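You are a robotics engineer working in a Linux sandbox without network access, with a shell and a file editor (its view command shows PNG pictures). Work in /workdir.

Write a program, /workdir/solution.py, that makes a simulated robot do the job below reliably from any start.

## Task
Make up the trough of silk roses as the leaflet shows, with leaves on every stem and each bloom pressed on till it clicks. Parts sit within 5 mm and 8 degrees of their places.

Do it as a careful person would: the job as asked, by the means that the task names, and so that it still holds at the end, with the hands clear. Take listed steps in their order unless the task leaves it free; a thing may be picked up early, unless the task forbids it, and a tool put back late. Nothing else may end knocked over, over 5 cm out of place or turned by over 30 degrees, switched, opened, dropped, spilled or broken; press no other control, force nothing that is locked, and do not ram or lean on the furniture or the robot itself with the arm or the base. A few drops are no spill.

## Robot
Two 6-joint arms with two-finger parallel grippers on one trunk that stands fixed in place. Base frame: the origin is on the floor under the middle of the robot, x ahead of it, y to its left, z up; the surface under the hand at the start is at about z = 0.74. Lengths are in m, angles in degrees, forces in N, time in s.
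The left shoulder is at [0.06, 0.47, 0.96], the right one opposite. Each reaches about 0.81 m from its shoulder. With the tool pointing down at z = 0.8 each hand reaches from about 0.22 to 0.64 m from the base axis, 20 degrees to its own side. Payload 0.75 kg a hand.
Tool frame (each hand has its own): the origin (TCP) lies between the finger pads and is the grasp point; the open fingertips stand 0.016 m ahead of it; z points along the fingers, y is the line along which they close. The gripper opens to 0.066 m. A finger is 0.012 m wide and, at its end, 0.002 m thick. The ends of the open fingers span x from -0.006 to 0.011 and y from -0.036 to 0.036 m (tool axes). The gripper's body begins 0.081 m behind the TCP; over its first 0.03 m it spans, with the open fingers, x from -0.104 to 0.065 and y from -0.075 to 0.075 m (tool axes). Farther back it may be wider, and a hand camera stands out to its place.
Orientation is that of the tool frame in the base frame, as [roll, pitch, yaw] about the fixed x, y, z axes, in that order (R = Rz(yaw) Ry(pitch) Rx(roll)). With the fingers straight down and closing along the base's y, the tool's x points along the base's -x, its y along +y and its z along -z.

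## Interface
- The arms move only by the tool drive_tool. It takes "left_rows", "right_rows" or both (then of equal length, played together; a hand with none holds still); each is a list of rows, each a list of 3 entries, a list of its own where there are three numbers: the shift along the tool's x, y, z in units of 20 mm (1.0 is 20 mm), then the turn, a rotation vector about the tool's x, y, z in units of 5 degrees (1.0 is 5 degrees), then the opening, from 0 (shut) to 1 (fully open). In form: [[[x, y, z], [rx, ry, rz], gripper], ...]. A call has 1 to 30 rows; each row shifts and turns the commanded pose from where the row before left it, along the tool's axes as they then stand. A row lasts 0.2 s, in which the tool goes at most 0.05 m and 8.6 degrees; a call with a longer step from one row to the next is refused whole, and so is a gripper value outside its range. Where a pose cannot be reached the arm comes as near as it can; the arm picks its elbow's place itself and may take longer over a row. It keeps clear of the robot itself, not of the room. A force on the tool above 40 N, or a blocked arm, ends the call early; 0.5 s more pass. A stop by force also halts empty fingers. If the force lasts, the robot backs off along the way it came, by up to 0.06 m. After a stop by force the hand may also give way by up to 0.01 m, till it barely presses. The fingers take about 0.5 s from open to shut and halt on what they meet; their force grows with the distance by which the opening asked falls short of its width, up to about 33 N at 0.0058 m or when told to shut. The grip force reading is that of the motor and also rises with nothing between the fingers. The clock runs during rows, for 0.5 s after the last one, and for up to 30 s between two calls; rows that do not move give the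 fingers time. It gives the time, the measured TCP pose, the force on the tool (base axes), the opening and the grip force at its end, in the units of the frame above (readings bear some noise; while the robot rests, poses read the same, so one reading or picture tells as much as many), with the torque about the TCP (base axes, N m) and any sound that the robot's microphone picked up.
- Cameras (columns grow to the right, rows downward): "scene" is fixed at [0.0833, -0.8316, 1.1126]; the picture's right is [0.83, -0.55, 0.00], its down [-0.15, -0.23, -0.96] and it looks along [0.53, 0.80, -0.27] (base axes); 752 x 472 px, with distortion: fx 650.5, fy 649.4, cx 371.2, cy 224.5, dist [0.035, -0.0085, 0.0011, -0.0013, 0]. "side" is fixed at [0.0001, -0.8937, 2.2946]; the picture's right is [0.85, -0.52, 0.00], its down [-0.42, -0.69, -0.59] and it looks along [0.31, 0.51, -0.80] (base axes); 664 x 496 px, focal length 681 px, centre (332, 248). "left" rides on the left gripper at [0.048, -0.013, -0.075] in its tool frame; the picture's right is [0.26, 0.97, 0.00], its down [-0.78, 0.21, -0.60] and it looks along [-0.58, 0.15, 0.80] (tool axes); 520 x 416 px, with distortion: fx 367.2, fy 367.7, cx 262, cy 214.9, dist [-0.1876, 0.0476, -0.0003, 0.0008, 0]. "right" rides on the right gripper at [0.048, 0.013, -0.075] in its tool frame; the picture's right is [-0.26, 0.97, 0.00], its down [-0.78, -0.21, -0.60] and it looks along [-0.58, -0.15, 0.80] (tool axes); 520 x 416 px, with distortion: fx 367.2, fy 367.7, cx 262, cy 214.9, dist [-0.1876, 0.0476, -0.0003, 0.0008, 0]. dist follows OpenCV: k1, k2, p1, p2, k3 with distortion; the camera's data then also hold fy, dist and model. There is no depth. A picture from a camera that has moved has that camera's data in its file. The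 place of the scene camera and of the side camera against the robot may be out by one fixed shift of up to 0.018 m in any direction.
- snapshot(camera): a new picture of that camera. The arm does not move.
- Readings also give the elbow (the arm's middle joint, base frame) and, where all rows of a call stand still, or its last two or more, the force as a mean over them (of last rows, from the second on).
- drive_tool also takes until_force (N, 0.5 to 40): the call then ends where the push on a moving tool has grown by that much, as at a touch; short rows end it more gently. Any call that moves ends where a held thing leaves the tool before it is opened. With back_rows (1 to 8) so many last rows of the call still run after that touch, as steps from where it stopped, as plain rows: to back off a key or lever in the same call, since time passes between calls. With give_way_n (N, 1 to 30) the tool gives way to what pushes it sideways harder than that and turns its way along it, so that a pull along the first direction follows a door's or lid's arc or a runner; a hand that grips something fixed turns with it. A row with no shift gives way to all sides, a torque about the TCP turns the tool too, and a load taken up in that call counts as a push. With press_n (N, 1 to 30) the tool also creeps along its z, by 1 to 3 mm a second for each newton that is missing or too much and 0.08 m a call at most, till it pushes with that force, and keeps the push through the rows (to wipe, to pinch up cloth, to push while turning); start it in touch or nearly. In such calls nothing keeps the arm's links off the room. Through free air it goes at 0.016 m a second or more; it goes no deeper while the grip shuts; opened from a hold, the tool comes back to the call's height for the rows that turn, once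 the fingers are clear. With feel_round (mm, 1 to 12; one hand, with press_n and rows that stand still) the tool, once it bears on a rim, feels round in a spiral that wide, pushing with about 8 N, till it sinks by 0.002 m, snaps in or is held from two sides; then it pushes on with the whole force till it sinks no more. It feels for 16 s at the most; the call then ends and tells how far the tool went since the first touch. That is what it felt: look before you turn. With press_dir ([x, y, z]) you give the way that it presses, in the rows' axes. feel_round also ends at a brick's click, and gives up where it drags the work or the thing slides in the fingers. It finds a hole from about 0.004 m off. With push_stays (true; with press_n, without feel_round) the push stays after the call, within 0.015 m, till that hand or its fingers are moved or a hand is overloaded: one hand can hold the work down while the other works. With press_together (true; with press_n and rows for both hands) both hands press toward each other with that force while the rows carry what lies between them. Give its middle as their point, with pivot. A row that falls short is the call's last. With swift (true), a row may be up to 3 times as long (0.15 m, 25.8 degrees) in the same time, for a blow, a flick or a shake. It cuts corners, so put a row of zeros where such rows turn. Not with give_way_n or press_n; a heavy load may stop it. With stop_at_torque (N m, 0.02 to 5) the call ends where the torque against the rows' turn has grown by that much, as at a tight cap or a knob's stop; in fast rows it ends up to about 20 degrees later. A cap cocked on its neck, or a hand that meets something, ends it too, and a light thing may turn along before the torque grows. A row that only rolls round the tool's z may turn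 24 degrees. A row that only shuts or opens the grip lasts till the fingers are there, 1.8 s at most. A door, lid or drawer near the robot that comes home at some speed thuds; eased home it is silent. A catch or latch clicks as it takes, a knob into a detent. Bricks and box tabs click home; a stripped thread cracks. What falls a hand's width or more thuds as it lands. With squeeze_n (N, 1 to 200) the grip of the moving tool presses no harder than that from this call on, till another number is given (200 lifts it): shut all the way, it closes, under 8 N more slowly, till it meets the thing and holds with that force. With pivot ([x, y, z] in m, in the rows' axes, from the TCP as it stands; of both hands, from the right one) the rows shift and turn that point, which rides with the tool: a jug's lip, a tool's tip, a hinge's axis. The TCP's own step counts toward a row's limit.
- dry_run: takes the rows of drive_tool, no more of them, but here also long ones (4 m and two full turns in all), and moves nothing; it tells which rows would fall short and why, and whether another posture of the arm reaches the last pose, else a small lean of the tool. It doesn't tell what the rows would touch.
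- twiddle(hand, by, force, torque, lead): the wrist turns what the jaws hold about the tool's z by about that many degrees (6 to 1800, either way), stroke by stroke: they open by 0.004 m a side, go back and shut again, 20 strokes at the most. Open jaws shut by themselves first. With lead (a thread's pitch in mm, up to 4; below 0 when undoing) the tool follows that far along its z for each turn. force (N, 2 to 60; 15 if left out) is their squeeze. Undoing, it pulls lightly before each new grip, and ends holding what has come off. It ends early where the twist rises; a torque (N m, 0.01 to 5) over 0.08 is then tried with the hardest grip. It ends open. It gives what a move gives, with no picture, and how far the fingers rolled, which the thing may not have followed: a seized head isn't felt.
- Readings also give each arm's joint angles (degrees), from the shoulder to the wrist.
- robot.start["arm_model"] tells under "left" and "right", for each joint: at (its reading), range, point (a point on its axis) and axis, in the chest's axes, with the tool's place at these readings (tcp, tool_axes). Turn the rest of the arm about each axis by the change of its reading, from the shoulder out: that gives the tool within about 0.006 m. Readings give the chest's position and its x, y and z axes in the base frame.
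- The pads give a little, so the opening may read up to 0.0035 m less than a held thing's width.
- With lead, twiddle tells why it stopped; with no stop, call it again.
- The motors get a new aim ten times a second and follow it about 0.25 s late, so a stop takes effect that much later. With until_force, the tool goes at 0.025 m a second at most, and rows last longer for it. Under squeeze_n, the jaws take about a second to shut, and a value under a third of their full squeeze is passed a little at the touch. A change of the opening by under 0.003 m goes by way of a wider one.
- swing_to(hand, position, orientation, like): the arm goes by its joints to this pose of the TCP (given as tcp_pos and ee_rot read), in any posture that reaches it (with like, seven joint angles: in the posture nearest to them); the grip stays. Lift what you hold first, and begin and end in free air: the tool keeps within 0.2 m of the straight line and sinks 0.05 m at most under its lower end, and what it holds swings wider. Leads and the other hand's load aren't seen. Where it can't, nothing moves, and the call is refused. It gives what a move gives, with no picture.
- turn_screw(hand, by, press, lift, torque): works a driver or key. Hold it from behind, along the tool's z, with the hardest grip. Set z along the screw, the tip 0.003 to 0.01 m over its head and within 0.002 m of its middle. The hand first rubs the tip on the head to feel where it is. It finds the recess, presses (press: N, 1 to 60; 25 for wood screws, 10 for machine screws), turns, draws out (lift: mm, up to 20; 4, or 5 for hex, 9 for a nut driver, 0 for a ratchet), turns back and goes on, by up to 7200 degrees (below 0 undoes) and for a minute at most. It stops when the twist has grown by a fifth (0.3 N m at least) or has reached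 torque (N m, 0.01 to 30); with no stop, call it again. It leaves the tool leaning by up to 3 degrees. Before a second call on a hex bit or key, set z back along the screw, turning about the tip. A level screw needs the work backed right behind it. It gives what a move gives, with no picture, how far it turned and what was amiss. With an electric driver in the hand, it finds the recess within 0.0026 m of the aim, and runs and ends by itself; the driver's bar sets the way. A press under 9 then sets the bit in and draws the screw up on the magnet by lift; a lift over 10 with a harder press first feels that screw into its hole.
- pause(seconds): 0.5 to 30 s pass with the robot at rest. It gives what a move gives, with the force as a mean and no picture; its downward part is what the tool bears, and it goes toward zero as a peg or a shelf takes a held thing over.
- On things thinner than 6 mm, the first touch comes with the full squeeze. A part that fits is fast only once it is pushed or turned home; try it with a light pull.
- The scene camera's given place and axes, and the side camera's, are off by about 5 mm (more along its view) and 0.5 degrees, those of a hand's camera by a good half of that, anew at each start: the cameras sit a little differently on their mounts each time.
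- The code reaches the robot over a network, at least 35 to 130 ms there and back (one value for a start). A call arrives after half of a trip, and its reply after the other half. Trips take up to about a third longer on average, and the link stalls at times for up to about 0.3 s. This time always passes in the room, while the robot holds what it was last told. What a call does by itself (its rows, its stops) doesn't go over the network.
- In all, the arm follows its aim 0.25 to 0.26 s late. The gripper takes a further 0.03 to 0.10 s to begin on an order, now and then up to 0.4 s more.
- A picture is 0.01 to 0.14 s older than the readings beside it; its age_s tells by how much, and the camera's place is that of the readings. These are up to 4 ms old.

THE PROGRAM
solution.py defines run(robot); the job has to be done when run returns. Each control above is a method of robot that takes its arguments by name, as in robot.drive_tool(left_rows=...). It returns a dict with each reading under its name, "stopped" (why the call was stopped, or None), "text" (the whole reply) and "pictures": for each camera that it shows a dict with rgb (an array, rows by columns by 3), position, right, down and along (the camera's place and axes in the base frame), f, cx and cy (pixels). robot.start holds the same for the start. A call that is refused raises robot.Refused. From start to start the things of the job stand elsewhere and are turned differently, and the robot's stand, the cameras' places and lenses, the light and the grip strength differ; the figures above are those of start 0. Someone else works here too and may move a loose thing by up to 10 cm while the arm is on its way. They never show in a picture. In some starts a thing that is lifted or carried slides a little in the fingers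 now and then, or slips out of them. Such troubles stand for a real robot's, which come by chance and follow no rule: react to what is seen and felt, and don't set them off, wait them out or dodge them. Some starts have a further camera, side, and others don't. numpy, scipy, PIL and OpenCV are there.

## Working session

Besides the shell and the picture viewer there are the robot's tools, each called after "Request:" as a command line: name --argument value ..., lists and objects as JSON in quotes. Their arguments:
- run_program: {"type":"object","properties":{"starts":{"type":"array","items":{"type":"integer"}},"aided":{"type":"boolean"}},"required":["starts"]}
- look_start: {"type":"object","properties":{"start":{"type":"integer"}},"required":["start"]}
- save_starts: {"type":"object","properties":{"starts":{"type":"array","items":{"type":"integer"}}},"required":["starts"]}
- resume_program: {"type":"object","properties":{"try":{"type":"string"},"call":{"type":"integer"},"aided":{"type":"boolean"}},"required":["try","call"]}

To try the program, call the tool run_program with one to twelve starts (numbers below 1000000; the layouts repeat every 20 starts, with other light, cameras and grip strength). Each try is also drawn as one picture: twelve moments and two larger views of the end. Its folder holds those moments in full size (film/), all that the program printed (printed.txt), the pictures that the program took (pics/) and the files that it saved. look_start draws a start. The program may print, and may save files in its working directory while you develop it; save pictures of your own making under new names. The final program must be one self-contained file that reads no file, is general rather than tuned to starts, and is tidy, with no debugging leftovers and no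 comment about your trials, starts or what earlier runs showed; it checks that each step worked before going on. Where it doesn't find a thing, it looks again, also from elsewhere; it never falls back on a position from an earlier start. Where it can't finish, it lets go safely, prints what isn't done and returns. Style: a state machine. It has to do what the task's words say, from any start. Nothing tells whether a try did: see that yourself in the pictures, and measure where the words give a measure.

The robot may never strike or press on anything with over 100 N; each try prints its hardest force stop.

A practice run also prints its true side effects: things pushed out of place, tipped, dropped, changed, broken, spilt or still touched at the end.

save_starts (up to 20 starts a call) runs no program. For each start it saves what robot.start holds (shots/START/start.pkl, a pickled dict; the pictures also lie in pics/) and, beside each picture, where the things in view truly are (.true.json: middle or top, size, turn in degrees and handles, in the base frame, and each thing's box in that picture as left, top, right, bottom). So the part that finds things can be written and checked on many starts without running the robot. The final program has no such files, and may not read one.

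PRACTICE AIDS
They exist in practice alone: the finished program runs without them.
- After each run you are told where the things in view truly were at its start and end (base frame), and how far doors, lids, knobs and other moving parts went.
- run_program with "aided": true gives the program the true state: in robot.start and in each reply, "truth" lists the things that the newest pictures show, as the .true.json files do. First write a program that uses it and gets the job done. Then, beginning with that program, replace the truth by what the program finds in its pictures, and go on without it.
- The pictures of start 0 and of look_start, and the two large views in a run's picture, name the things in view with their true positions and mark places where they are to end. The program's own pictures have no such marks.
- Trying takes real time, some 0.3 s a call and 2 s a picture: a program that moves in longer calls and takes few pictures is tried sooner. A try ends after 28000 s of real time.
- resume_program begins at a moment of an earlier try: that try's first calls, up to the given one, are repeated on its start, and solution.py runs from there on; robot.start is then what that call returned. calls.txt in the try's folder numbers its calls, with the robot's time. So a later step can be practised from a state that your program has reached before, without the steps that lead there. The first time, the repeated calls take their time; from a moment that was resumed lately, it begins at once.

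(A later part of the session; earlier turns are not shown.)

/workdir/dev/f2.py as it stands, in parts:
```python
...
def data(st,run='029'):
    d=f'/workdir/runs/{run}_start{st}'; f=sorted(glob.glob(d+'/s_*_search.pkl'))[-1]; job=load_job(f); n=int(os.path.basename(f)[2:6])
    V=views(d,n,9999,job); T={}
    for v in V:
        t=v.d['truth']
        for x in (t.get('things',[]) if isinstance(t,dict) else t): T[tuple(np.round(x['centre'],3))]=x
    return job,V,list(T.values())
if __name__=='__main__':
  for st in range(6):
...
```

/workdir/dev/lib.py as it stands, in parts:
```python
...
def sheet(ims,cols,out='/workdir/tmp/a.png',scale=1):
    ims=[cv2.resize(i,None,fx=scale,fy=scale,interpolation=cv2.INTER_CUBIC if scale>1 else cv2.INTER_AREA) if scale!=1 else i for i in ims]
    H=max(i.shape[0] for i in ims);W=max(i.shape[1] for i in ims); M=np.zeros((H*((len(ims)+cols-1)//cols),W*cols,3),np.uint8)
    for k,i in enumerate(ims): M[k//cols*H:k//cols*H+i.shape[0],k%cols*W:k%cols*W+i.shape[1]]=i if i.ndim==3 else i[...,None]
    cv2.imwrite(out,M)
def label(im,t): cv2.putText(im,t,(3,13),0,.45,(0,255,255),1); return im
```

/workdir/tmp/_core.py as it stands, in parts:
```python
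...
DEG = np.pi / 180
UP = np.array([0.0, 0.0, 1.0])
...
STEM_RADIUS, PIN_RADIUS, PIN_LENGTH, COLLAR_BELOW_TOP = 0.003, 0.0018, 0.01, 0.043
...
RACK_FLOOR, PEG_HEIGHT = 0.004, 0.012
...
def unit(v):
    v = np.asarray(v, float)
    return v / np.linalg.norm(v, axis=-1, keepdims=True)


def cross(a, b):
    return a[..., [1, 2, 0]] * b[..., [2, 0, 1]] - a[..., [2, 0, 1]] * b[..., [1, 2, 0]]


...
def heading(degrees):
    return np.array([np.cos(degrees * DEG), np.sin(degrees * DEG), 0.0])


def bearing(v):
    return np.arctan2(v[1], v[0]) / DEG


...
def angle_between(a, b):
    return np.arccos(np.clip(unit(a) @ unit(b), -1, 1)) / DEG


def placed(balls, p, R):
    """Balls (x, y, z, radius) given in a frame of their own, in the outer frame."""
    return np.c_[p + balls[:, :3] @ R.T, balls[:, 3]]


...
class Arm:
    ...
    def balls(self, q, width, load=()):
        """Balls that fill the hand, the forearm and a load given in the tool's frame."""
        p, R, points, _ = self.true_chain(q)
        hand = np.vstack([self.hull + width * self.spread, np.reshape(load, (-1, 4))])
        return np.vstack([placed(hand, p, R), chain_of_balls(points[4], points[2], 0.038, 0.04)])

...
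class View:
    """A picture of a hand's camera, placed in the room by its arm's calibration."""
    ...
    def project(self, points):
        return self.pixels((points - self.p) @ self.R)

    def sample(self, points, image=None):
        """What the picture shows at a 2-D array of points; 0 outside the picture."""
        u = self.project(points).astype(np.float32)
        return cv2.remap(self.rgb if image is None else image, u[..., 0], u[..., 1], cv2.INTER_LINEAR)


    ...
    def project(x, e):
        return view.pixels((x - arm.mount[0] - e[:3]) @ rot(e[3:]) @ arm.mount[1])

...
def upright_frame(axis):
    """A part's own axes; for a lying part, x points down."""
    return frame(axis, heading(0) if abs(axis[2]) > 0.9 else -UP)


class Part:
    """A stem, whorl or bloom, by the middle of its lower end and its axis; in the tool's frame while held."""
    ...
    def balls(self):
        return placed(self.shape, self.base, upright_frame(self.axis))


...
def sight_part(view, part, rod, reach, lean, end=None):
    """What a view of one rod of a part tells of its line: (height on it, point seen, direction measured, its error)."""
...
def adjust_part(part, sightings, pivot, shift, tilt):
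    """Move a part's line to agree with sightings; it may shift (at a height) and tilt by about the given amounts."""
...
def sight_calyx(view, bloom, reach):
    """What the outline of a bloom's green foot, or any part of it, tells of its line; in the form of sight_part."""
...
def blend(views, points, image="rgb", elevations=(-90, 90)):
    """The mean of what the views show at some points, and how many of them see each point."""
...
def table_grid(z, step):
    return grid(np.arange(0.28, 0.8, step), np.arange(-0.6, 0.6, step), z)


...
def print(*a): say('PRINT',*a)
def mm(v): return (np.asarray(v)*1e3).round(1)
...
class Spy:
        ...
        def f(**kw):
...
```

View /workdir/tmp/a.png

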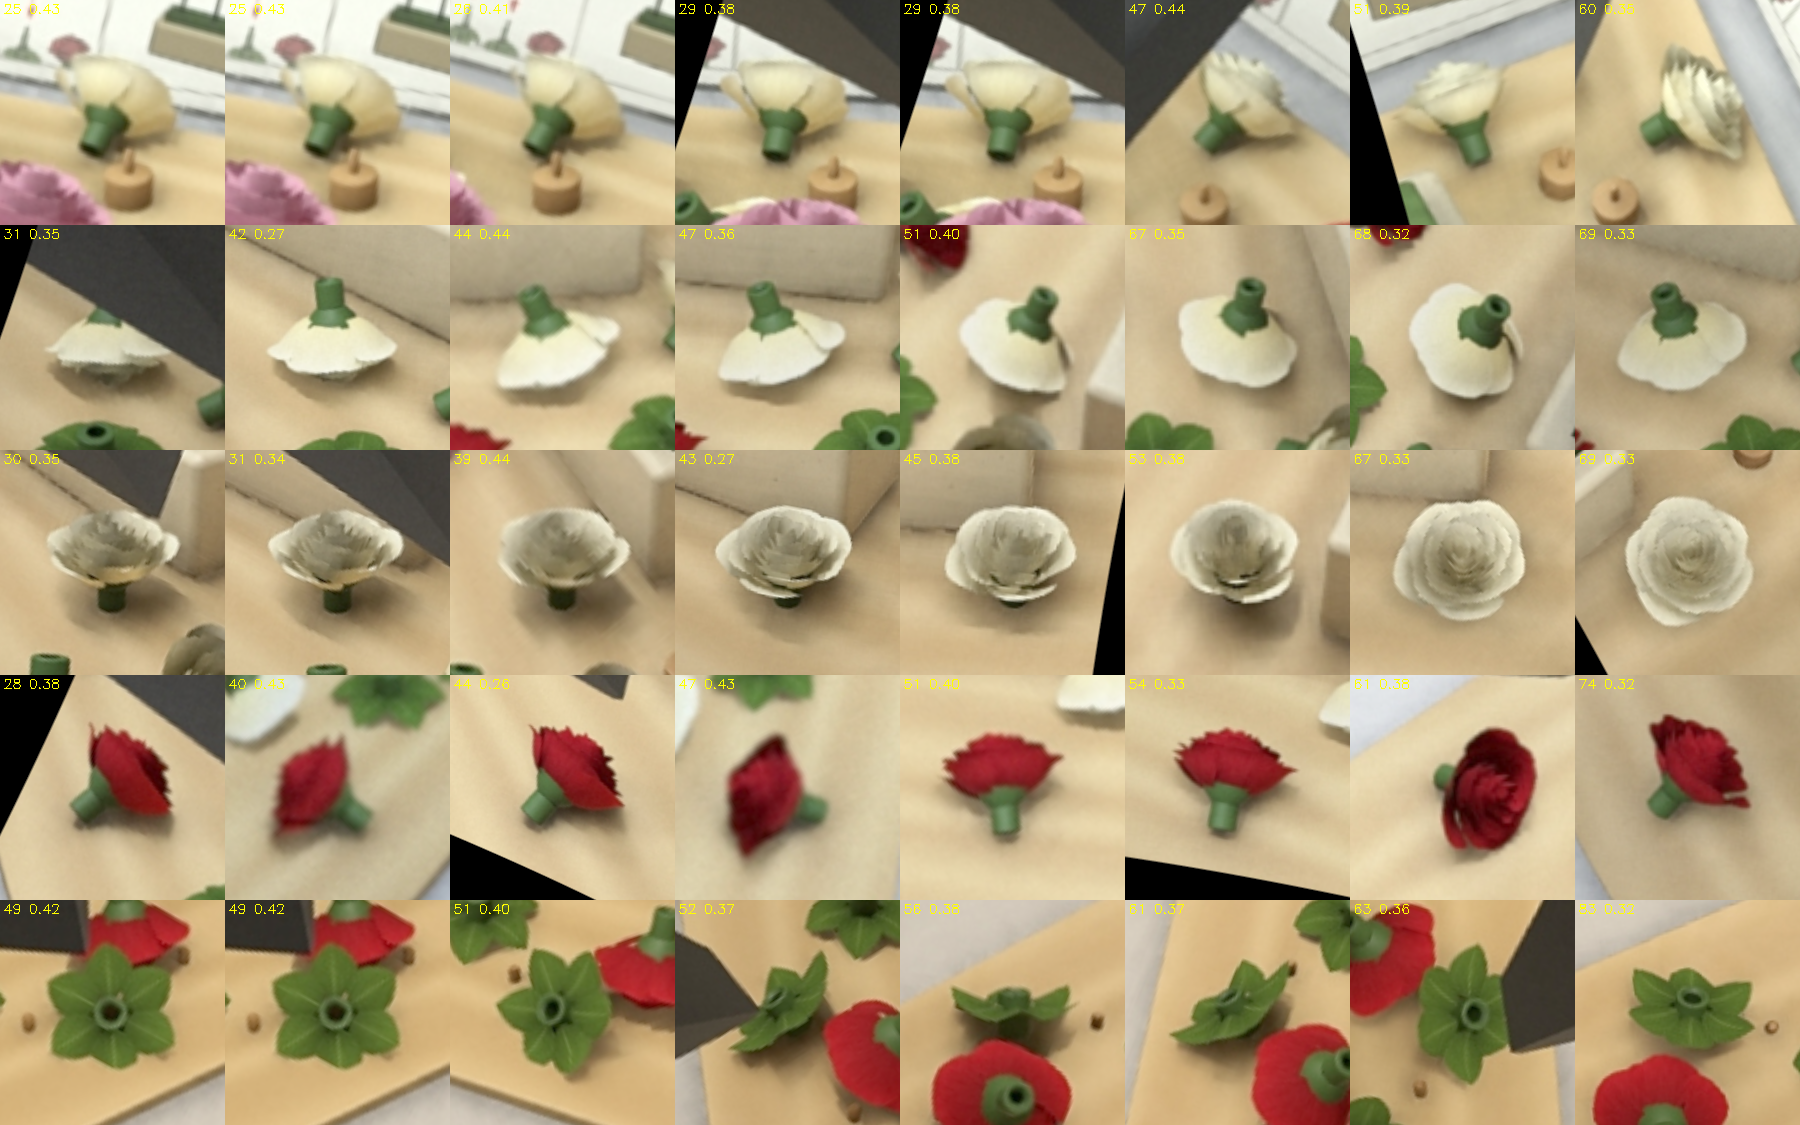

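```bash
cd /workdir/dev && cat > f4.py <<'EOF'
from f2 import *
from scipy.optimize import minimize
def odd(self):
    if '_odd' not in self.__dict__:
        around=cv2.medianBlur(self.rgb.astype(np.uint8),101)
        self._odd=np.clip(np.abs(np.log((cv2.GaussianBlur(self.rgb,(0,0),1)+10)/(around+10.))).max(2)/.2,0,1).astype(np.float32)*(1-self.green)
    return self._odd
View.odd=property(odd)
def ring(r,z,w,n=8): return [[*(r*heading(a)+z*UP),w/n] for a in np.arange(n)*360/n]
def marks(part):
    if part.kind=='stem':
        L=part.length; hs=np.linspace(.003,L-.005,24); c=L-COLLAR_BELOW_TOP-.002
        return {'green':np.array([[0,y,h,w/24] for h in hs for y,w in((0,1),(-.008,-.5),(.008,-.5))]+[[0,0,-.004,-.1],[0,0,L+.004,-.1]]+[[0,y,h,w] for y in(-.0045,.0045) for h,w in((c,.1),(L-c,-.1))])}
    if part.kind=='whorl':
        return {'green':np.array(ring(.019,.004,.8,12)+ring(.003,.016,.2,3)+ring(.031,.004,-.8,12))}
    return {'green':np.array([[0,0,h,.3] for h in(.001,.005,.009)]+ring(.007,.014,.5)+ring(.01,.003,-1)+[[0,0,-.005,-.2]]),
            'odd':np.array(ring(.018,.029,.4,12)+ring(.031,.029,-.3,12))}
RESTS={'stem':[(90,.004),(90,-.005),(90,.039)],'whorl':[(0,0),(140,.017)],'bloom':[(0,0),(0,PEG_HEIGHT),(58.5,.0047),(154,.038)]}
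def tilted(tilt,az): return UP*np.cos(tilt*DEG)+heading(az)*np.sin(tilt*DEG)
def find_fallen(views,part,board,taken):
    M=marks(part); found=[]; step=.0025
    cells=table_grid(0,step); free=(cdist(cells.reshape(-1,3)[:,:2],taken[:,:2])-taken[:,3]).min(1).reshape(cells.shape[:2])>.003
    layers={}
    def layer(name,z):
        k=name,round(z/.004)
        if k not in layers: layers[k]=blend(views,cells+(board+k[1]*.004)*UP,name,(15,90))[0]*free
        return layers[k]
    for tilt,h in RESTS[part.kind]:
        best=(-9,)
        for az in range(0,360,3 if part.kind=='stem' else 15) if tilt else [0]:
            R=upright_frame(tilted(tilt,az))
            score=sum(w*np.roll(layer(name,z),(-round(x/step),-round(y/step)),(0,1)) for name,m in M.items() for x,y,z,w in placed(m,h*UP,R))
            if score.max()>best[0]: best=score.max(),np.r_[cells[np.unravel_index(score.argmax(),score.shape)]+(board+h)*UP,tilt,az]
        found.append(best)
    sc=np.array([.002,.002,.002,4,4]) if part.kind!='stem' else np.array([.002,.002,.002,1.5,1.5])
    def cost(x,x0):
        y=x0+x*sc; R=upright_frame(tilted(*y[3:]))
        return .01*(x[2]**2+x[3]**2)-sum(blend(near,placed(m,y[:3],R)[None,:,:3],name,(15,90))[0][0]@m[:,3] for name,m in M.items())
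    out=[]
    for s,x0 in sorted(found,key=lambda f:-f[0])[:2]:
        near=views
        r=minimize(cost,np.zeros(5),(x0,),method='Nelder-Mead',options=dict(initial_simplex=np.vstack([np.zeros(5),np.eye(5)]),xatol=.1,fatol=.002,maxfev=150))
        out.append((-r.fun,x0+r.x*sc,s))
    s,y,s0=max(out,key=lambda o:o[0]); part.base,part.axis=y[:3],tilted(*y[3:])
    return s,y,s0,[round(f[0],2) for f in found]
def patch(V,part,k=3):
    c=part.base+part.axis*part.length/2; L=[]; half=.045 if part.kind!='stem' else .11
    for v in V:
        u=v.project(c); d=np.linalg.norm(v.p-c)
        if 40<u[0]<480 and 40<u[1]<376 and d<.5 and v.sample(c[None,None],v.clear)[0,0]>.99: L.append((np.arcsin((v.p-c)[2]/d)/DEG,v))
    L.sort(key=lambda l:l[0]); ims=[]
    for el,v in [L[int(k)] for k in np.linspace(0,len(L)-1,k)] if L else []:
        s=unit(c-v.p); side=unit(cross(s,UP)); up=cross(side,s); g=np.linspace(-half,half,156)
        im=(255*(v.sample(c+g[None,:,None]*side-g[:,None,None]*up)[...,::-1]/255)**.8).astype(np.uint8).copy()
        P=[part.base,part.base+part.length*part.axis]+[p[:3] for p in placed(np.array(ring(.024,.029 if part.kind=='bloom' else .004,1,16)),part.base,upright_frame(part.axis)) if part.kind!='stem']
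        for i,p in enumerate(P):
            p=v.p+(p-v.p)*((c-v.p)@s)/((p-v.p)@s); cv2.circle(im,(int(((p-c)@side/half+1)*78),int((-(p-c)@up/half+1)*78)),2 if i<2 else 1,[(255,0,0),(0,0,0)][i] if i<2 else (255,255,0),-1)
        ims.append(im)
    return ims+[np.zeros((156,156,3),np.uint8)]*(k-len(ims))
if __name__=='__main__':
    ims=[]
    for st in map(int,sys.argv[2:]):
        job,V,T=data(st); S=job.scene; taken=S.balls()
        for kind,sort in [('stem','long'),('stem','medium'),('stem','short')]+[('whorl','leaf')]*4+[('bloom','red')]*5:
            if kind[0] not in sys.argv[1]: continue
            t0=time.time(); p=Part(kind,sort,np.zeros(3)); s,y,s0,al=find_fallen(V,p,S.board,taken)
            c=p.base+p.axis*p.length/2; L=[t for t in T if kind in t['name'].split()[-1]]; t=min(L,key=lambda t:np.linalg.norm(t['centre']-c))
            print(st,sort,kind,f'{s:.2f} ({s0:.2f})',al,mm(y[:3]-[0,0,S.board]),y[3:].round(),f'{time.time()-t0:.0f}s',(mm(t['centre']-c),t['tilt'],t['yaw'],t['name']) if np.linalg.norm(t['centre']-c)<.02 else '')
            taken=np.vstack([taken,p.balls()]); I=patch(V,p); label(I[0],f'{st} {s:.2f} {y[3]:.0f}'); ims+=I
    sheet(ims,12)
EOF
python f4.py swb 0 2 4
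```

```text
0 long stem 0.66 (0.61) [np.float64(0.61), np.float64(0.37), np.float64(0.48)] [516.9 220.2   4.6] [ 90. 349.] 15s (array([14.5, -3. ,  0.8]), 89, 79.0, 'medium stem')
0 medium stem 0.39 (0.44) [np.float64(0.44), np.float64(0.39), np.float64(0.58)] [489.1 328.8   6.1] [ 91. 186.] 11s (array([13.9,  3.1,  7.7]), 101, -105.0, 'long stem')
0 short stem 0.57 (0.59) [np.float64(0.31), np.float64(0.47), np.float64(0.59)] [540.1 596.6  38.3] [ 91. 179.] 11s 
0 leaf whorl 0.68 (0.63) [np.float64(0.63), np.float64(0.52)] [ 482.5 -158.1    0.2] [0. 2.] 10s (array([-1.6,  0.1, -0.2]), 0, -2.0, 'leaf whorl')
0 leaf whorl 0.54 (0.52) [np.float64(0.33), np.float64(0.52)] [ 452.6 -199.8   16.7] [141. 216.] 8s (array([0.9, 1.1, 1.4]), 141, 94.0, 'leaf whorl')
0 leaf whorl 0.71 (0.39) [np.float64(0.29), np.float64(0.39)] [466.3 410.4  16. ] [145. 281.] 12s (array([ 2.8, -0.3,  0.5]), 0, -90.0, 'leaf whorl')
0 leaf whorl 0.72 (0.38) [np.float64(0.29), np.float64(0.38)] [ 439.9 -389.9   15.3] [150.  97.] 9s (array([0.6, 0.5, 1.6]), 0, -5.0, 'leaf whorl')
0 red bloom 1.03 (1.08) [np.float64(0.74), np.float64(0.79), np.float64(0.62), np.float64(1.08)] [ 472.3 -119.7   38.2] [156. 149.] 28s (array([ 0.9,  2.5, -0.4]), 154, -120.0, 'cream rose bloom')
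0 red bloom 0.61 (0.74) [np.float64(0.74), np.float64(0.66), np.float64(0.62), np.float64(0.95)] [483.5 239.7  -2.2] [-6. -2.] 32s 
0 red bloom 0.74 (0.74) [np.float64(0.74), np.float64(0.66), np.float64(0.62), np.float64(0.95)] [446.7 253.9  -1.3] [6. 2.] 28s 
0 red bloom 0.35 (0.95) [np.float64(0.71), np.float64(0.66), np.float64(0.62), np.float64(0.95)] [443.1 589.4  38.9] [154. 264.] 31s 
0 red bloom 0.87 (0.93) [np.float64(0.71), np.float64(0.66), np.float64(0.62), np.float64(0.93)] [505.5 335.8  35.3] [154.  12.] 25s 
2 long stem 0.94 (0.84) [np.float64(0.84), np.float64(0.33), np.float64(0.48)] [524.1 114.1   3.3] [ 90. 174.] 12s (array([-0.1, -0.1,  0.1]), 90, -96.0, 'long stem')
2 medium stem 0.92 (0.93) [np.float64(0.93), np.float64(0.44), np.float64(0.45)] [496.3 264.5   3. ] [ 89. 135.] 14s (array([-10.1,  10.3,   0.3]), 88, -133.0, 'short stem')
2 short stem 0.68 (0.70) [np.float64(0.7), np.float64(0.47), np.float64(0.48)] [514.4 201.4   3.8] [90.  1.] 13s (array([16.1, -1.3,  0.8]), 89, -91.0, 'medium stem')
2 leaf whorl 0.93 (0.89) [np.float64(0.89), np.float64(0.76)] [424.9 146.5   0.2] [-1.  8.] 9s (array([0.3, 3.5, 1.8]), 7, -119.0, 'leaf whorl')
2 leaf whorl 0.92 (0.81) [np.float64(0.81), np.float64(0.66)] [380.5 281.9  -2. ] [-6. 10.] 11s (array([-1.5,  1.3,  0. ]), 19, -74.0, 'leaf whorl')
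2 leaf whorl 0.79 (0.35) [np.float64(0.35), np.float64(0.44)] [ 446.1 -227.8    1.6] [-1.  1.] 8s (array([-6.9, -7.2, -1.6]), 0, -37.0, 'leaf whorl')
2 leaf whorl 0.34 (0.34) [np.float64(0.29), np.float64(0.34)] [654.1  77.3  17.8] [141. 300.] 9s 
2 red bloom 1.29 (1.22) [np.float64(0.8), np.float64(0.99), np.float64(1.22), np.float64(1.03)] [440.6 603.    6.1] [ 59. 203.] 21s 
2 red bloom 0.92 (0.86) [np.float64(0.8), np.float64(0.73), np.float64(0.86), np.float64(1.01)] [467.4 -30.4   4.2] [ 57. 317.] 16s 
2 red bloom 0.46 (1.01) [np.float64(0.8), np.float64(0.73), np.float64(0.82), np.float64(1.01)] [465.  600.5  39. ] [153. 250.] 15s 
2 red bloom 0.72 (0.95) [np.float64(0.8), np.float64(0.7), np.float64(0.82), np.float64(0.95)] [280.4 587.5  38.1] [154. 332.] 14s 
2 red bloom 0.87 (0.85) [np.float64(0.8), np.float64(0.7), np.float64(0.82), np.float64(0.85)] [ 709.7 -307.1   37.2] [149.   5.] 15s 
4 long stem 0.94 (0.66) [np.float64(0.66), np.float64(0.33), np.float64(0.47)] [380.4 210.1   3.9] [ 88. 306.] 10s (array([-3.4, -2.3,  1. ]), 93, -148.0, 'long stem')
4 medium stem 0.55 (0.64) [np.float64(0.64), np.float64(0.34), np.float64(0.45)] [524.3 248.5   3.9] [ 90. 252.] 8s 
4 short stem 0.31 (0.58) [np.float64(0.41), np.float64(0.58), np.float64(0.48)] [517.3 204.   -4.1] [ 90. 253.] 8s (array([-14.2,  -9.5,   9.4]), 88, -24.0, 'short stem')
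4 leaf whorl 1.00 (0.99) [np.float64(0.99), np.float64(0.67)] [448.3 186.3  -0. ] [0. 2.] 6s (array([-2.3, -4.3,  0. ]), 0, -109.0, 'leaf whorl')
4 leaf whorl 0.95 (0.93) [np.float64(0.93), np.float64(0.67)] [ 459.6 -181.9    0.7] [-0.  2.] 5s (array([-3.5, -4.1, -0.7]), 0, -31.0, 'leaf whorl')
4 leaf whorl 0.82 (0.77) [np.float64(0.77), np.float64(0.67)] [ 478.3 -239.3    0.5] [-1.  3.] 6s (array([-4.2, -2.7,  2.5]), 8, -70.0, 'leaf whorl')
4 leaf whorl 0.80 (0.37) [np.float64(0.37), np.float64(0.36)] [491.4 111.5   2.9] [  6. -13.] 6s (array([-3.3, -4.3,  2.2]), 14, -127.0, 'leaf whorl')
4 red bloom 1.28 (1.28) [np.float64(0.85), np.float64(1.09), np.float64(0.96), np.float64(1.28)] [ 512.3 -128.2   37.9] [154. 228.] 16s (array([-3.3, -5.1, -0.4]), 154, -4.0, 'cream rose bloom')
4 red bloom 1.08 (1.09) [np.float64(0.89), np.float64(1.09), np.float64(0.96), np.float64(1.03)] [436.3 588.9  11.8] [ 1. -5.] 15s 
4 red bloom 0.89 (0.96) [np.float64(0.89), np.float64(0.75), np.float64(0.96), np.float64(0.98)] [ 514.1 -179.7    4.5] [ 58. 259.] 14s 
4 red bloom 0.89 (0.91) [np.float64(0.78), np.float64(0.75), np.float64(0.91), np.float64(0.98)] [415.9 -93.9   3.8] [ 60. 347.] 14s (array([ 0.8, -1.1,  2. ]), 58, -159.0, 'red rose bloom')
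4 red bloom 0.43 (0.98) [np.float64(0.77), np.float64(0.75), np.float64(0.75), np.float64(0.98)] [464.9 597.4  36.6] [157. 306.] 14s 
```

View /workdir/tmp/a.png

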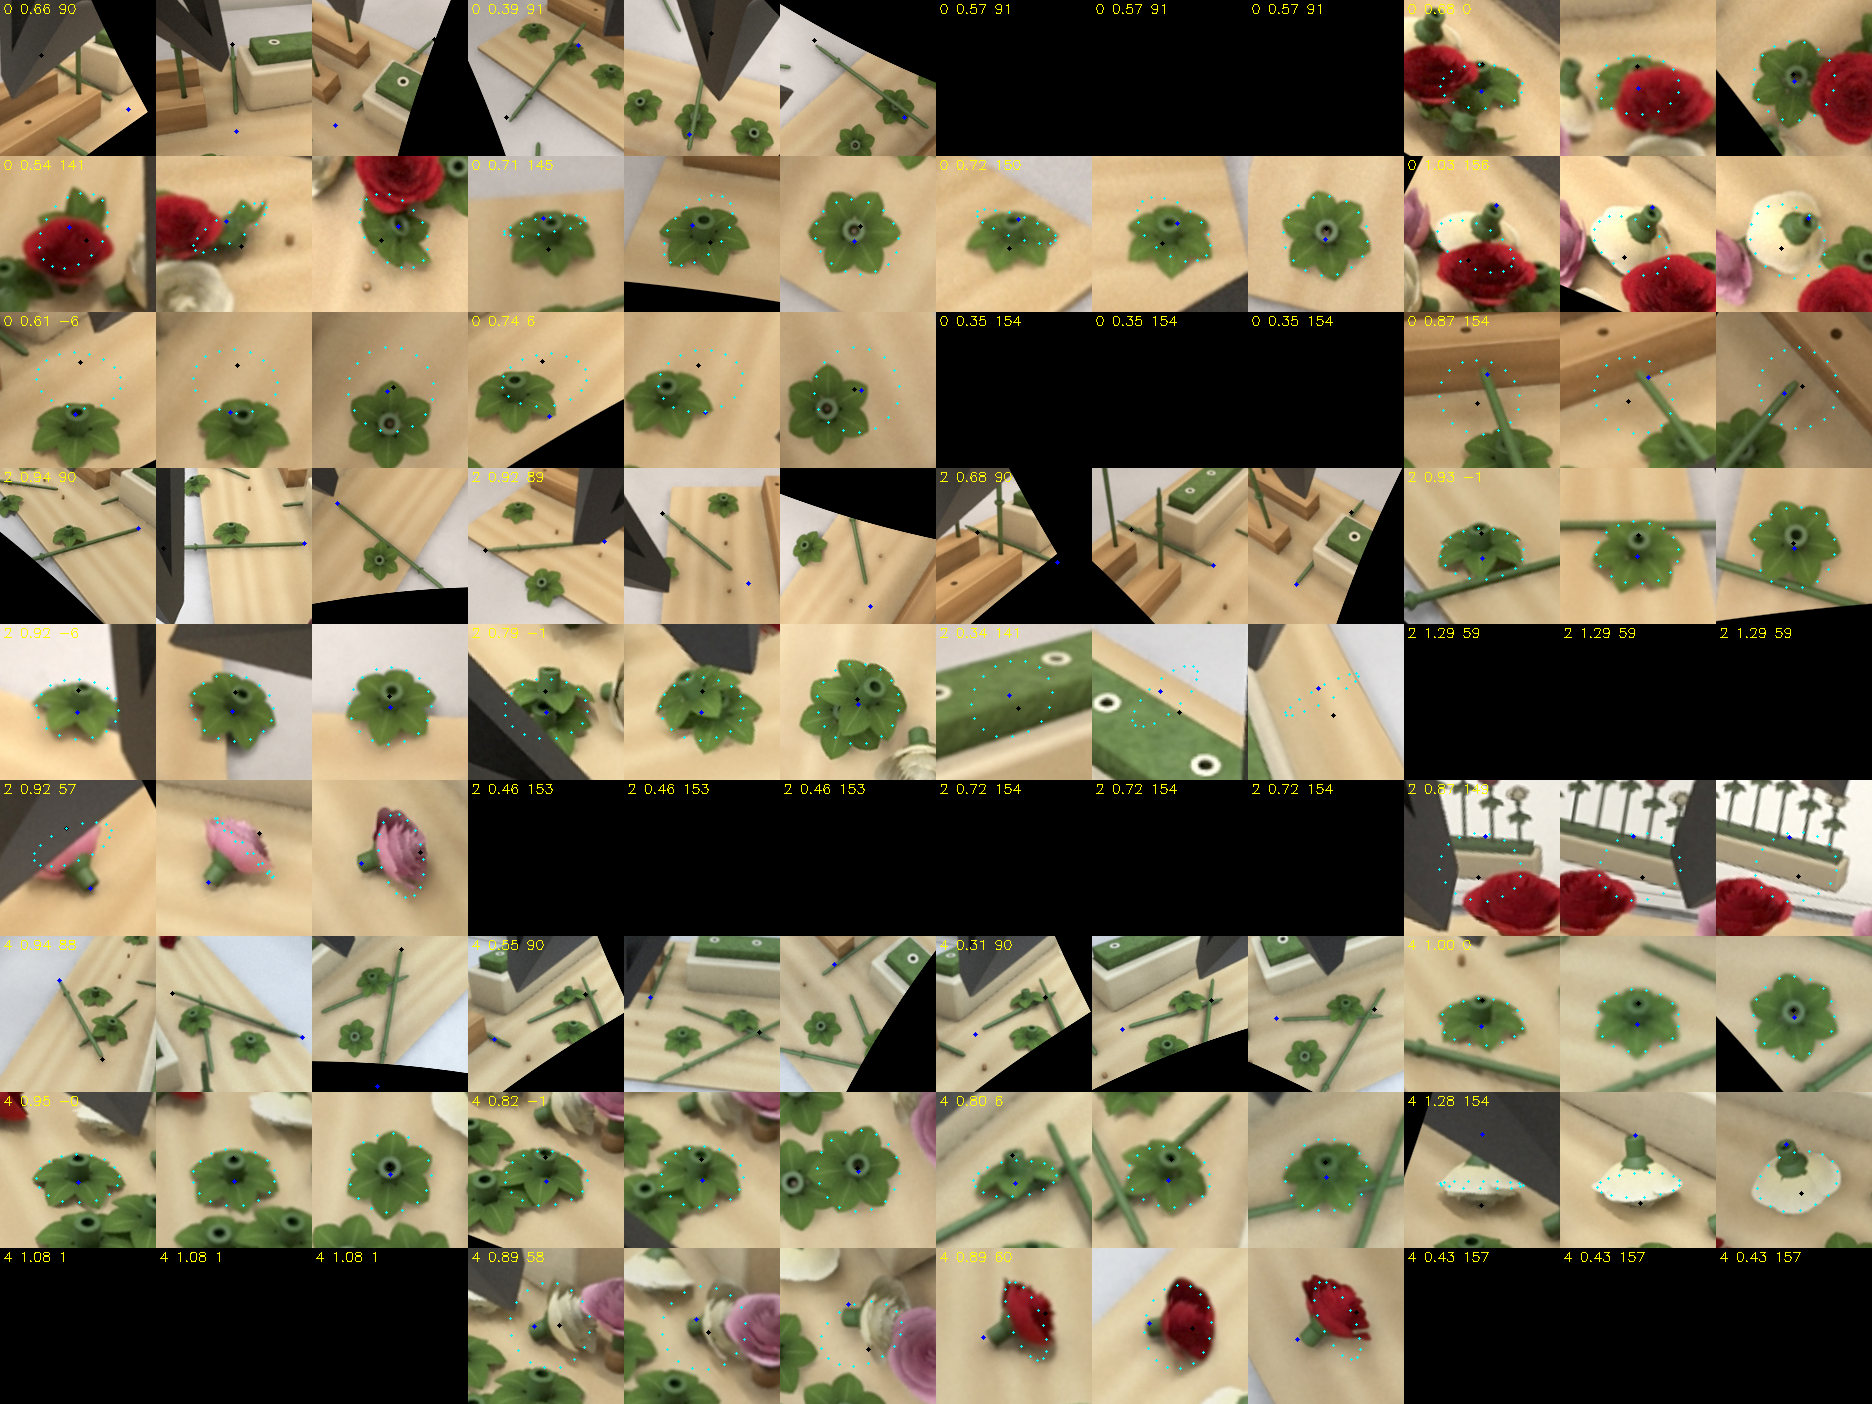

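```bash
cd /workdir/dev && cat > f5.py <<'EOF'
from f4 import *
def marks(part):
    if part.kind=='stem':
        L=part.length; hs=np.linspace(.003,L-.005,24); c=L-COLLAR_BELOW_TOP-.002
        return {'green':np.array([[0,y,h,w/24] for h in hs for y,w in((0,1),(-.008,-.5),(.008,-.5))]+[[0,0,-.006,-.1],[0,0,L+.006,-.1]]+[[0,y,h,w] for y in(-.0045,.0045) for h,w in((c,.1),(L-c,-.1))])}
    if part.kind=='whorl':
        return {'green':np.array(ring(.019,.004,.8,12)+ring(.003,.016,.2,3)+ring(.031,.004,-.8,12))}
    return {'green':np.array([[0,0,h,.2] for h in(.001,.005,.009)]+ring(.006,.014,.3)+ring(.011,.003,-1)+[[0,0,-.006,-.2]]),
            'odd':np.array(ring(.017,.029,.8,12)+ring(.033,.029,-.5,12))}
def shown(views,points,name):
    mean,count=blend(views,points,name,(15,90)); return mean*np.minimum(count/5,1)
def refine(part,views):
    near=[v for v in views if np.linalg.norm(v.p-part.base)<.5]
    if part.kind=='stem':
        for reach,lean in((.008,.1),(.003,.03)):
            seen=[sight_part(v,part,part.rod,reach,lean,'base') for v in near]; adjust_part(part,sum(seen,[]),part.length/2,[.005]*3,[.1]*3)
    elif part.kind=='bloom':
        for reach in(.005,.002,.002):
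            seen=[sight_calyx(v,part,reach) for v in near]; adjust_part(part,sum(seen,[]),.007,[.003,.003,.002],[.15]*3)
    else: return 0
    return sum(map(bool,seen))
def find_fallen(views,part,board,taken,layers):
    M=marks(part); found=[]; step=.0025
    cells=table_grid(0,step); free=(cdist(cells.reshape(-1,3)[:,:2],taken[:,:2])-taken[:,3]).min(1).reshape(cells.shape[:2])>.003
    def layer(name,z):
        k=name,round(z/.004)
        if k not in layers: layers[k]=shown(views,cells+(board+k[1]*.004)*UP,name)
        return layers[k]
    for tilt,h in RESTS[part.kind]:
        best=(-9,)
        for az in range(0,360,3 if part.kind=='stem' else 15) if tilt else [0]:
            R=upright_frame(tilted(tilt,az))
            score=sum(w*np.roll(layer(name,z)*(free if w>0 else 1),(-round(x/step),-round(y/step)),(0,1)) for name,m in M.items() for x,y,z,w in placed(m,h*UP,R))
            if score.max()>best[0]: best=score.max(),np.r_[cells[np.unravel_index(score.argmax(),score.shape)]+(board+h)*UP,tilt,az]
        found.append(best)
    s,y=max(found,key=lambda f:f[0]); part.base,part.axis=y[:3],tilted(*y[3:])
    n=refine(part,views)
    s1=sum(shown(views,placed(m,part.base,upright_frame(part.axis))[None,:,:3],name)[0]@m[:,3] for name,m in M.items())
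    return s,y,s1,n,[float(round(f[0],2)) for f in found]
if __name__=='__main__':
    ims=[]
    for st in map(int,sys.argv[2:]):
        job,V,T=data(st); S=job.scene; layers={}
        # everything but blooms known from the truth
        taken=S.balls()
        if sys.argv[1]=='b':
            for t in T:
                if 'whorl' in t['name']: taken=np.vstack([taken,[*t['centre'],.026]])
        for kind,sort in [('stem','long'),('stem','medium'),('stem','short')]+[('whorl','leaf')]*4+[('bloom','red')]*5:
            if kind[0] not in sys.argv[1]: continue
            t0=time.time(); p=Part(kind,sort,np.zeros(3)); s,y,s1,n,al=find_fallen(V,p,S.board,taken,layers)
            c=p.base+p.axis*p.length/2; L=[t for t in T if kind in t['name'].split()[-1]]; t=min(L,key=lambda t:np.linalg.norm(t['centre']-c))
            print(st,sort,kind,f'{s:.2f}>{s1:.2f} n{n}',al,mm(p.base-[0,0,S.board]),y[3:].round(),round(angle_between(p.axis,UP)),round(bearing(p.axis)%360),f'{time.time()-t0:.0f}s',(mm(t['centre']-c).tolist(),t['tilt'],t['name']) if np.linalg.norm(t['centre']-c)<.02 else '')
            taken=np.vstack([taken,p.balls()]); I=patch(V,p); label(I[0],f'{st} {s:.2f} {y[3]:.0f} n{n}'); ims+=I
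    sheet(ims,12)
EOF
python f5.py b 0 1 2 3 4 5
```

```text
0 red bloom 0.83>0.72 n17 [0.57, 0.47, 0.68, 0.83] [ 471.3 -121.5   36.7] [154. 120.] 152 115 22s ([-1.2, -0.2, 0.5], 154, 'cream rose bloom')
0 red bloom 0.68>0.56 n5 [0.57, 0.47, 0.68, 0.62] [400.4 322.1   6.7] [ 58. 180.] 45 191 3s 
0 red bloom 0.65>0.66 n10 [0.55, 0.47, 0.65, 0.62] [ 422.2 -158.6    4.4] [ 58. 195.] 55 190 2s 
0 red bloom 0.62>0.53 n7 [0.52, 0.47, 0.58, 0.62] [ 725.2 -229.9   33.4] [154. 300.] 123 275 3s 
0 red bloom 0.58>0.53 n9 [0.52, 0.47, 0.58, 0.53] [450.6 -96.9   6.3] [ 58. 195.] 76 174 3s 
1 red bloom 0.83>0.57 n13 [0.62, 0.44, 0.83, 0.6] [ 528.2 -294.5    5.8] [58. 75.] 71 77 20s 
1 red bloom 0.65>0.53 n11 [0.62, 0.44, 0.65, 0.6] [516.8 316.6   7.6] [ 58. 240.] 47 233 3s 
1 red bloom 0.63>0.56 n17 [0.62, 0.44, 0.63, 0.6] [444.3 179.1   8.8] [58. 75.] 60 80 2s 
1 red bloom 0.62>0.64 n6 [0.62, 0.44, 0.59, 0.6] [ 512.6 -139.9    0.3] [0. 0.] 10 250 2s ([1.6, 3.3, 0.6], 0, 'cream rose bloom')
1 red bloom 0.60>0.46 n7 [0.55, 0.44, 0.59, 0.6] [ 720.9 -262.6   36.4] [154. 345.] 132 332 2s 
2 red bloom 0.92>0.91 n14 [0.66, 0.46, 0.92, 0.61] [466.9 -31.    4.8] [ 58. 315.] 54 331 16s 
2 red bloom 0.77>0.59 n7 [0.61, 0.46, 0.77, 0.61] [399.  361.1   2.1] [ 58. 120.] 63 122 3s 
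2 red bloom 0.74>0.74 n8 [0.61, 0.46, 0.74, 0.61] [ 483.2 -238.     5. ] [ 58. 270.] 58 282 2s 
2 red bloom 0.65>0.61 n6 [0.61, 0.46, 0.65, 0.61] [ 526.1 -281.4    5. ] [ 58. 225.] 55 220 2s ([0.7, -1.7, -1.7], 59, 'red rose bloom')
2 red bloom 0.62>0.38 n7 [0.61, 0.46, 0.62, 0.61] [417.3 344.    2.4] [ 58. 330.] 68 327 2s 
3 red bloom 0.78>0.79 n12 [0.72, 0.47, 0.78, 0.7] [ 641.2 -208.3    4.4] [ 58. 330.] 47 333 15s ([4.5, 4.1, -3.4], 58, 'cream rose bloom')
3 red bloom 0.76>0.52 n8 [0.72, 0.47, 0.76, 0.7] [510.3 398.2   4.4] [ 58. 225.] 70 222 2s 
3 red bloom 0.72>0.80 n10 [0.72, 0.47, 0.71, 0.7] [ 512.3 -167.9    1.9] [0. 0.] 12 348 2s 
3 red bloom 0.71>0.55 n7 [0.58, 0.47, 0.71, 0.7] [421.9 327.6   2.6] [58. 30.] 48 46 2s 
3 red bloom 0.70>0.50 n6 [0.58, 0.47, 0.7, 0.7] [ 734.2 -261.    43.2] [154. 180.] 160 180 2s 
4 red bloom 1.09>1.03 n18 [0.67, 0.48, 0.92, 1.09] [ 512.1 -127.4   36.8] [154. 225.] 153 230 15s ([-3.0, -5.3, 0.4], 154, 'cream rose bloom')
4 red bloom 0.92>1.00 n16 [0.67, 0.44, 0.92, 0.6] [419.6 -97.8   4.4] [58.  0.] 55 12 2s ([-2.0, -4.7, -0.2], 58, 'red rose bloom')
4 red bloom 0.74>0.79 n12 [0.63, 0.44, 0.74, 0.52] [ 507.1 -186.6    5.2] [ 58. 345.] 68 336 1s 
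4 red bloom 0.65>0.46 n16 [0.62, 0.44, 0.65, 0.52] [433.6 137.9   5.7] [ 58. 315.] 66 316 2s 
4 red bloom 0.65>0.51 n15 [0.62, 0.44, 0.65, 0.52] [420.  157.2   5.1] [ 58. 135.] 73 125 2s 
5 red bloom 1.13>1.11 n12 [0.62, 0.56, 0.7, 1.13] [ 467.2 -291.9   37.4] [154. 195.] 152 178 15s ([-0.6, -0.5, -0.2], 154, 'red rose bloom')
5 red bloom 0.90>0.67 n13 [0.62, 0.56, 0.7, 0.9] [ 516.6 -203.9   37.6] [154.  45.] 139 66 3s 
5 red bloom 0.73>0.69 n7 [0.62, 0.5, 0.7, 0.73] [ 721.9 -230.3   35.4] [154. 300.] 114 261 2s 
5 red bloom 0.71>0.30 n7 [0.62, 0.5, 0.7, 0.71] [ 728.4 -313.2   42.3] [154. 165.] 158 165 2s 
5 red bloom 0.70>0.38 n9 [0.62, 0.49, 0.7, 0.55] [440.4 311.    7.7] [ 58. 315.] 67 330 2s 
```

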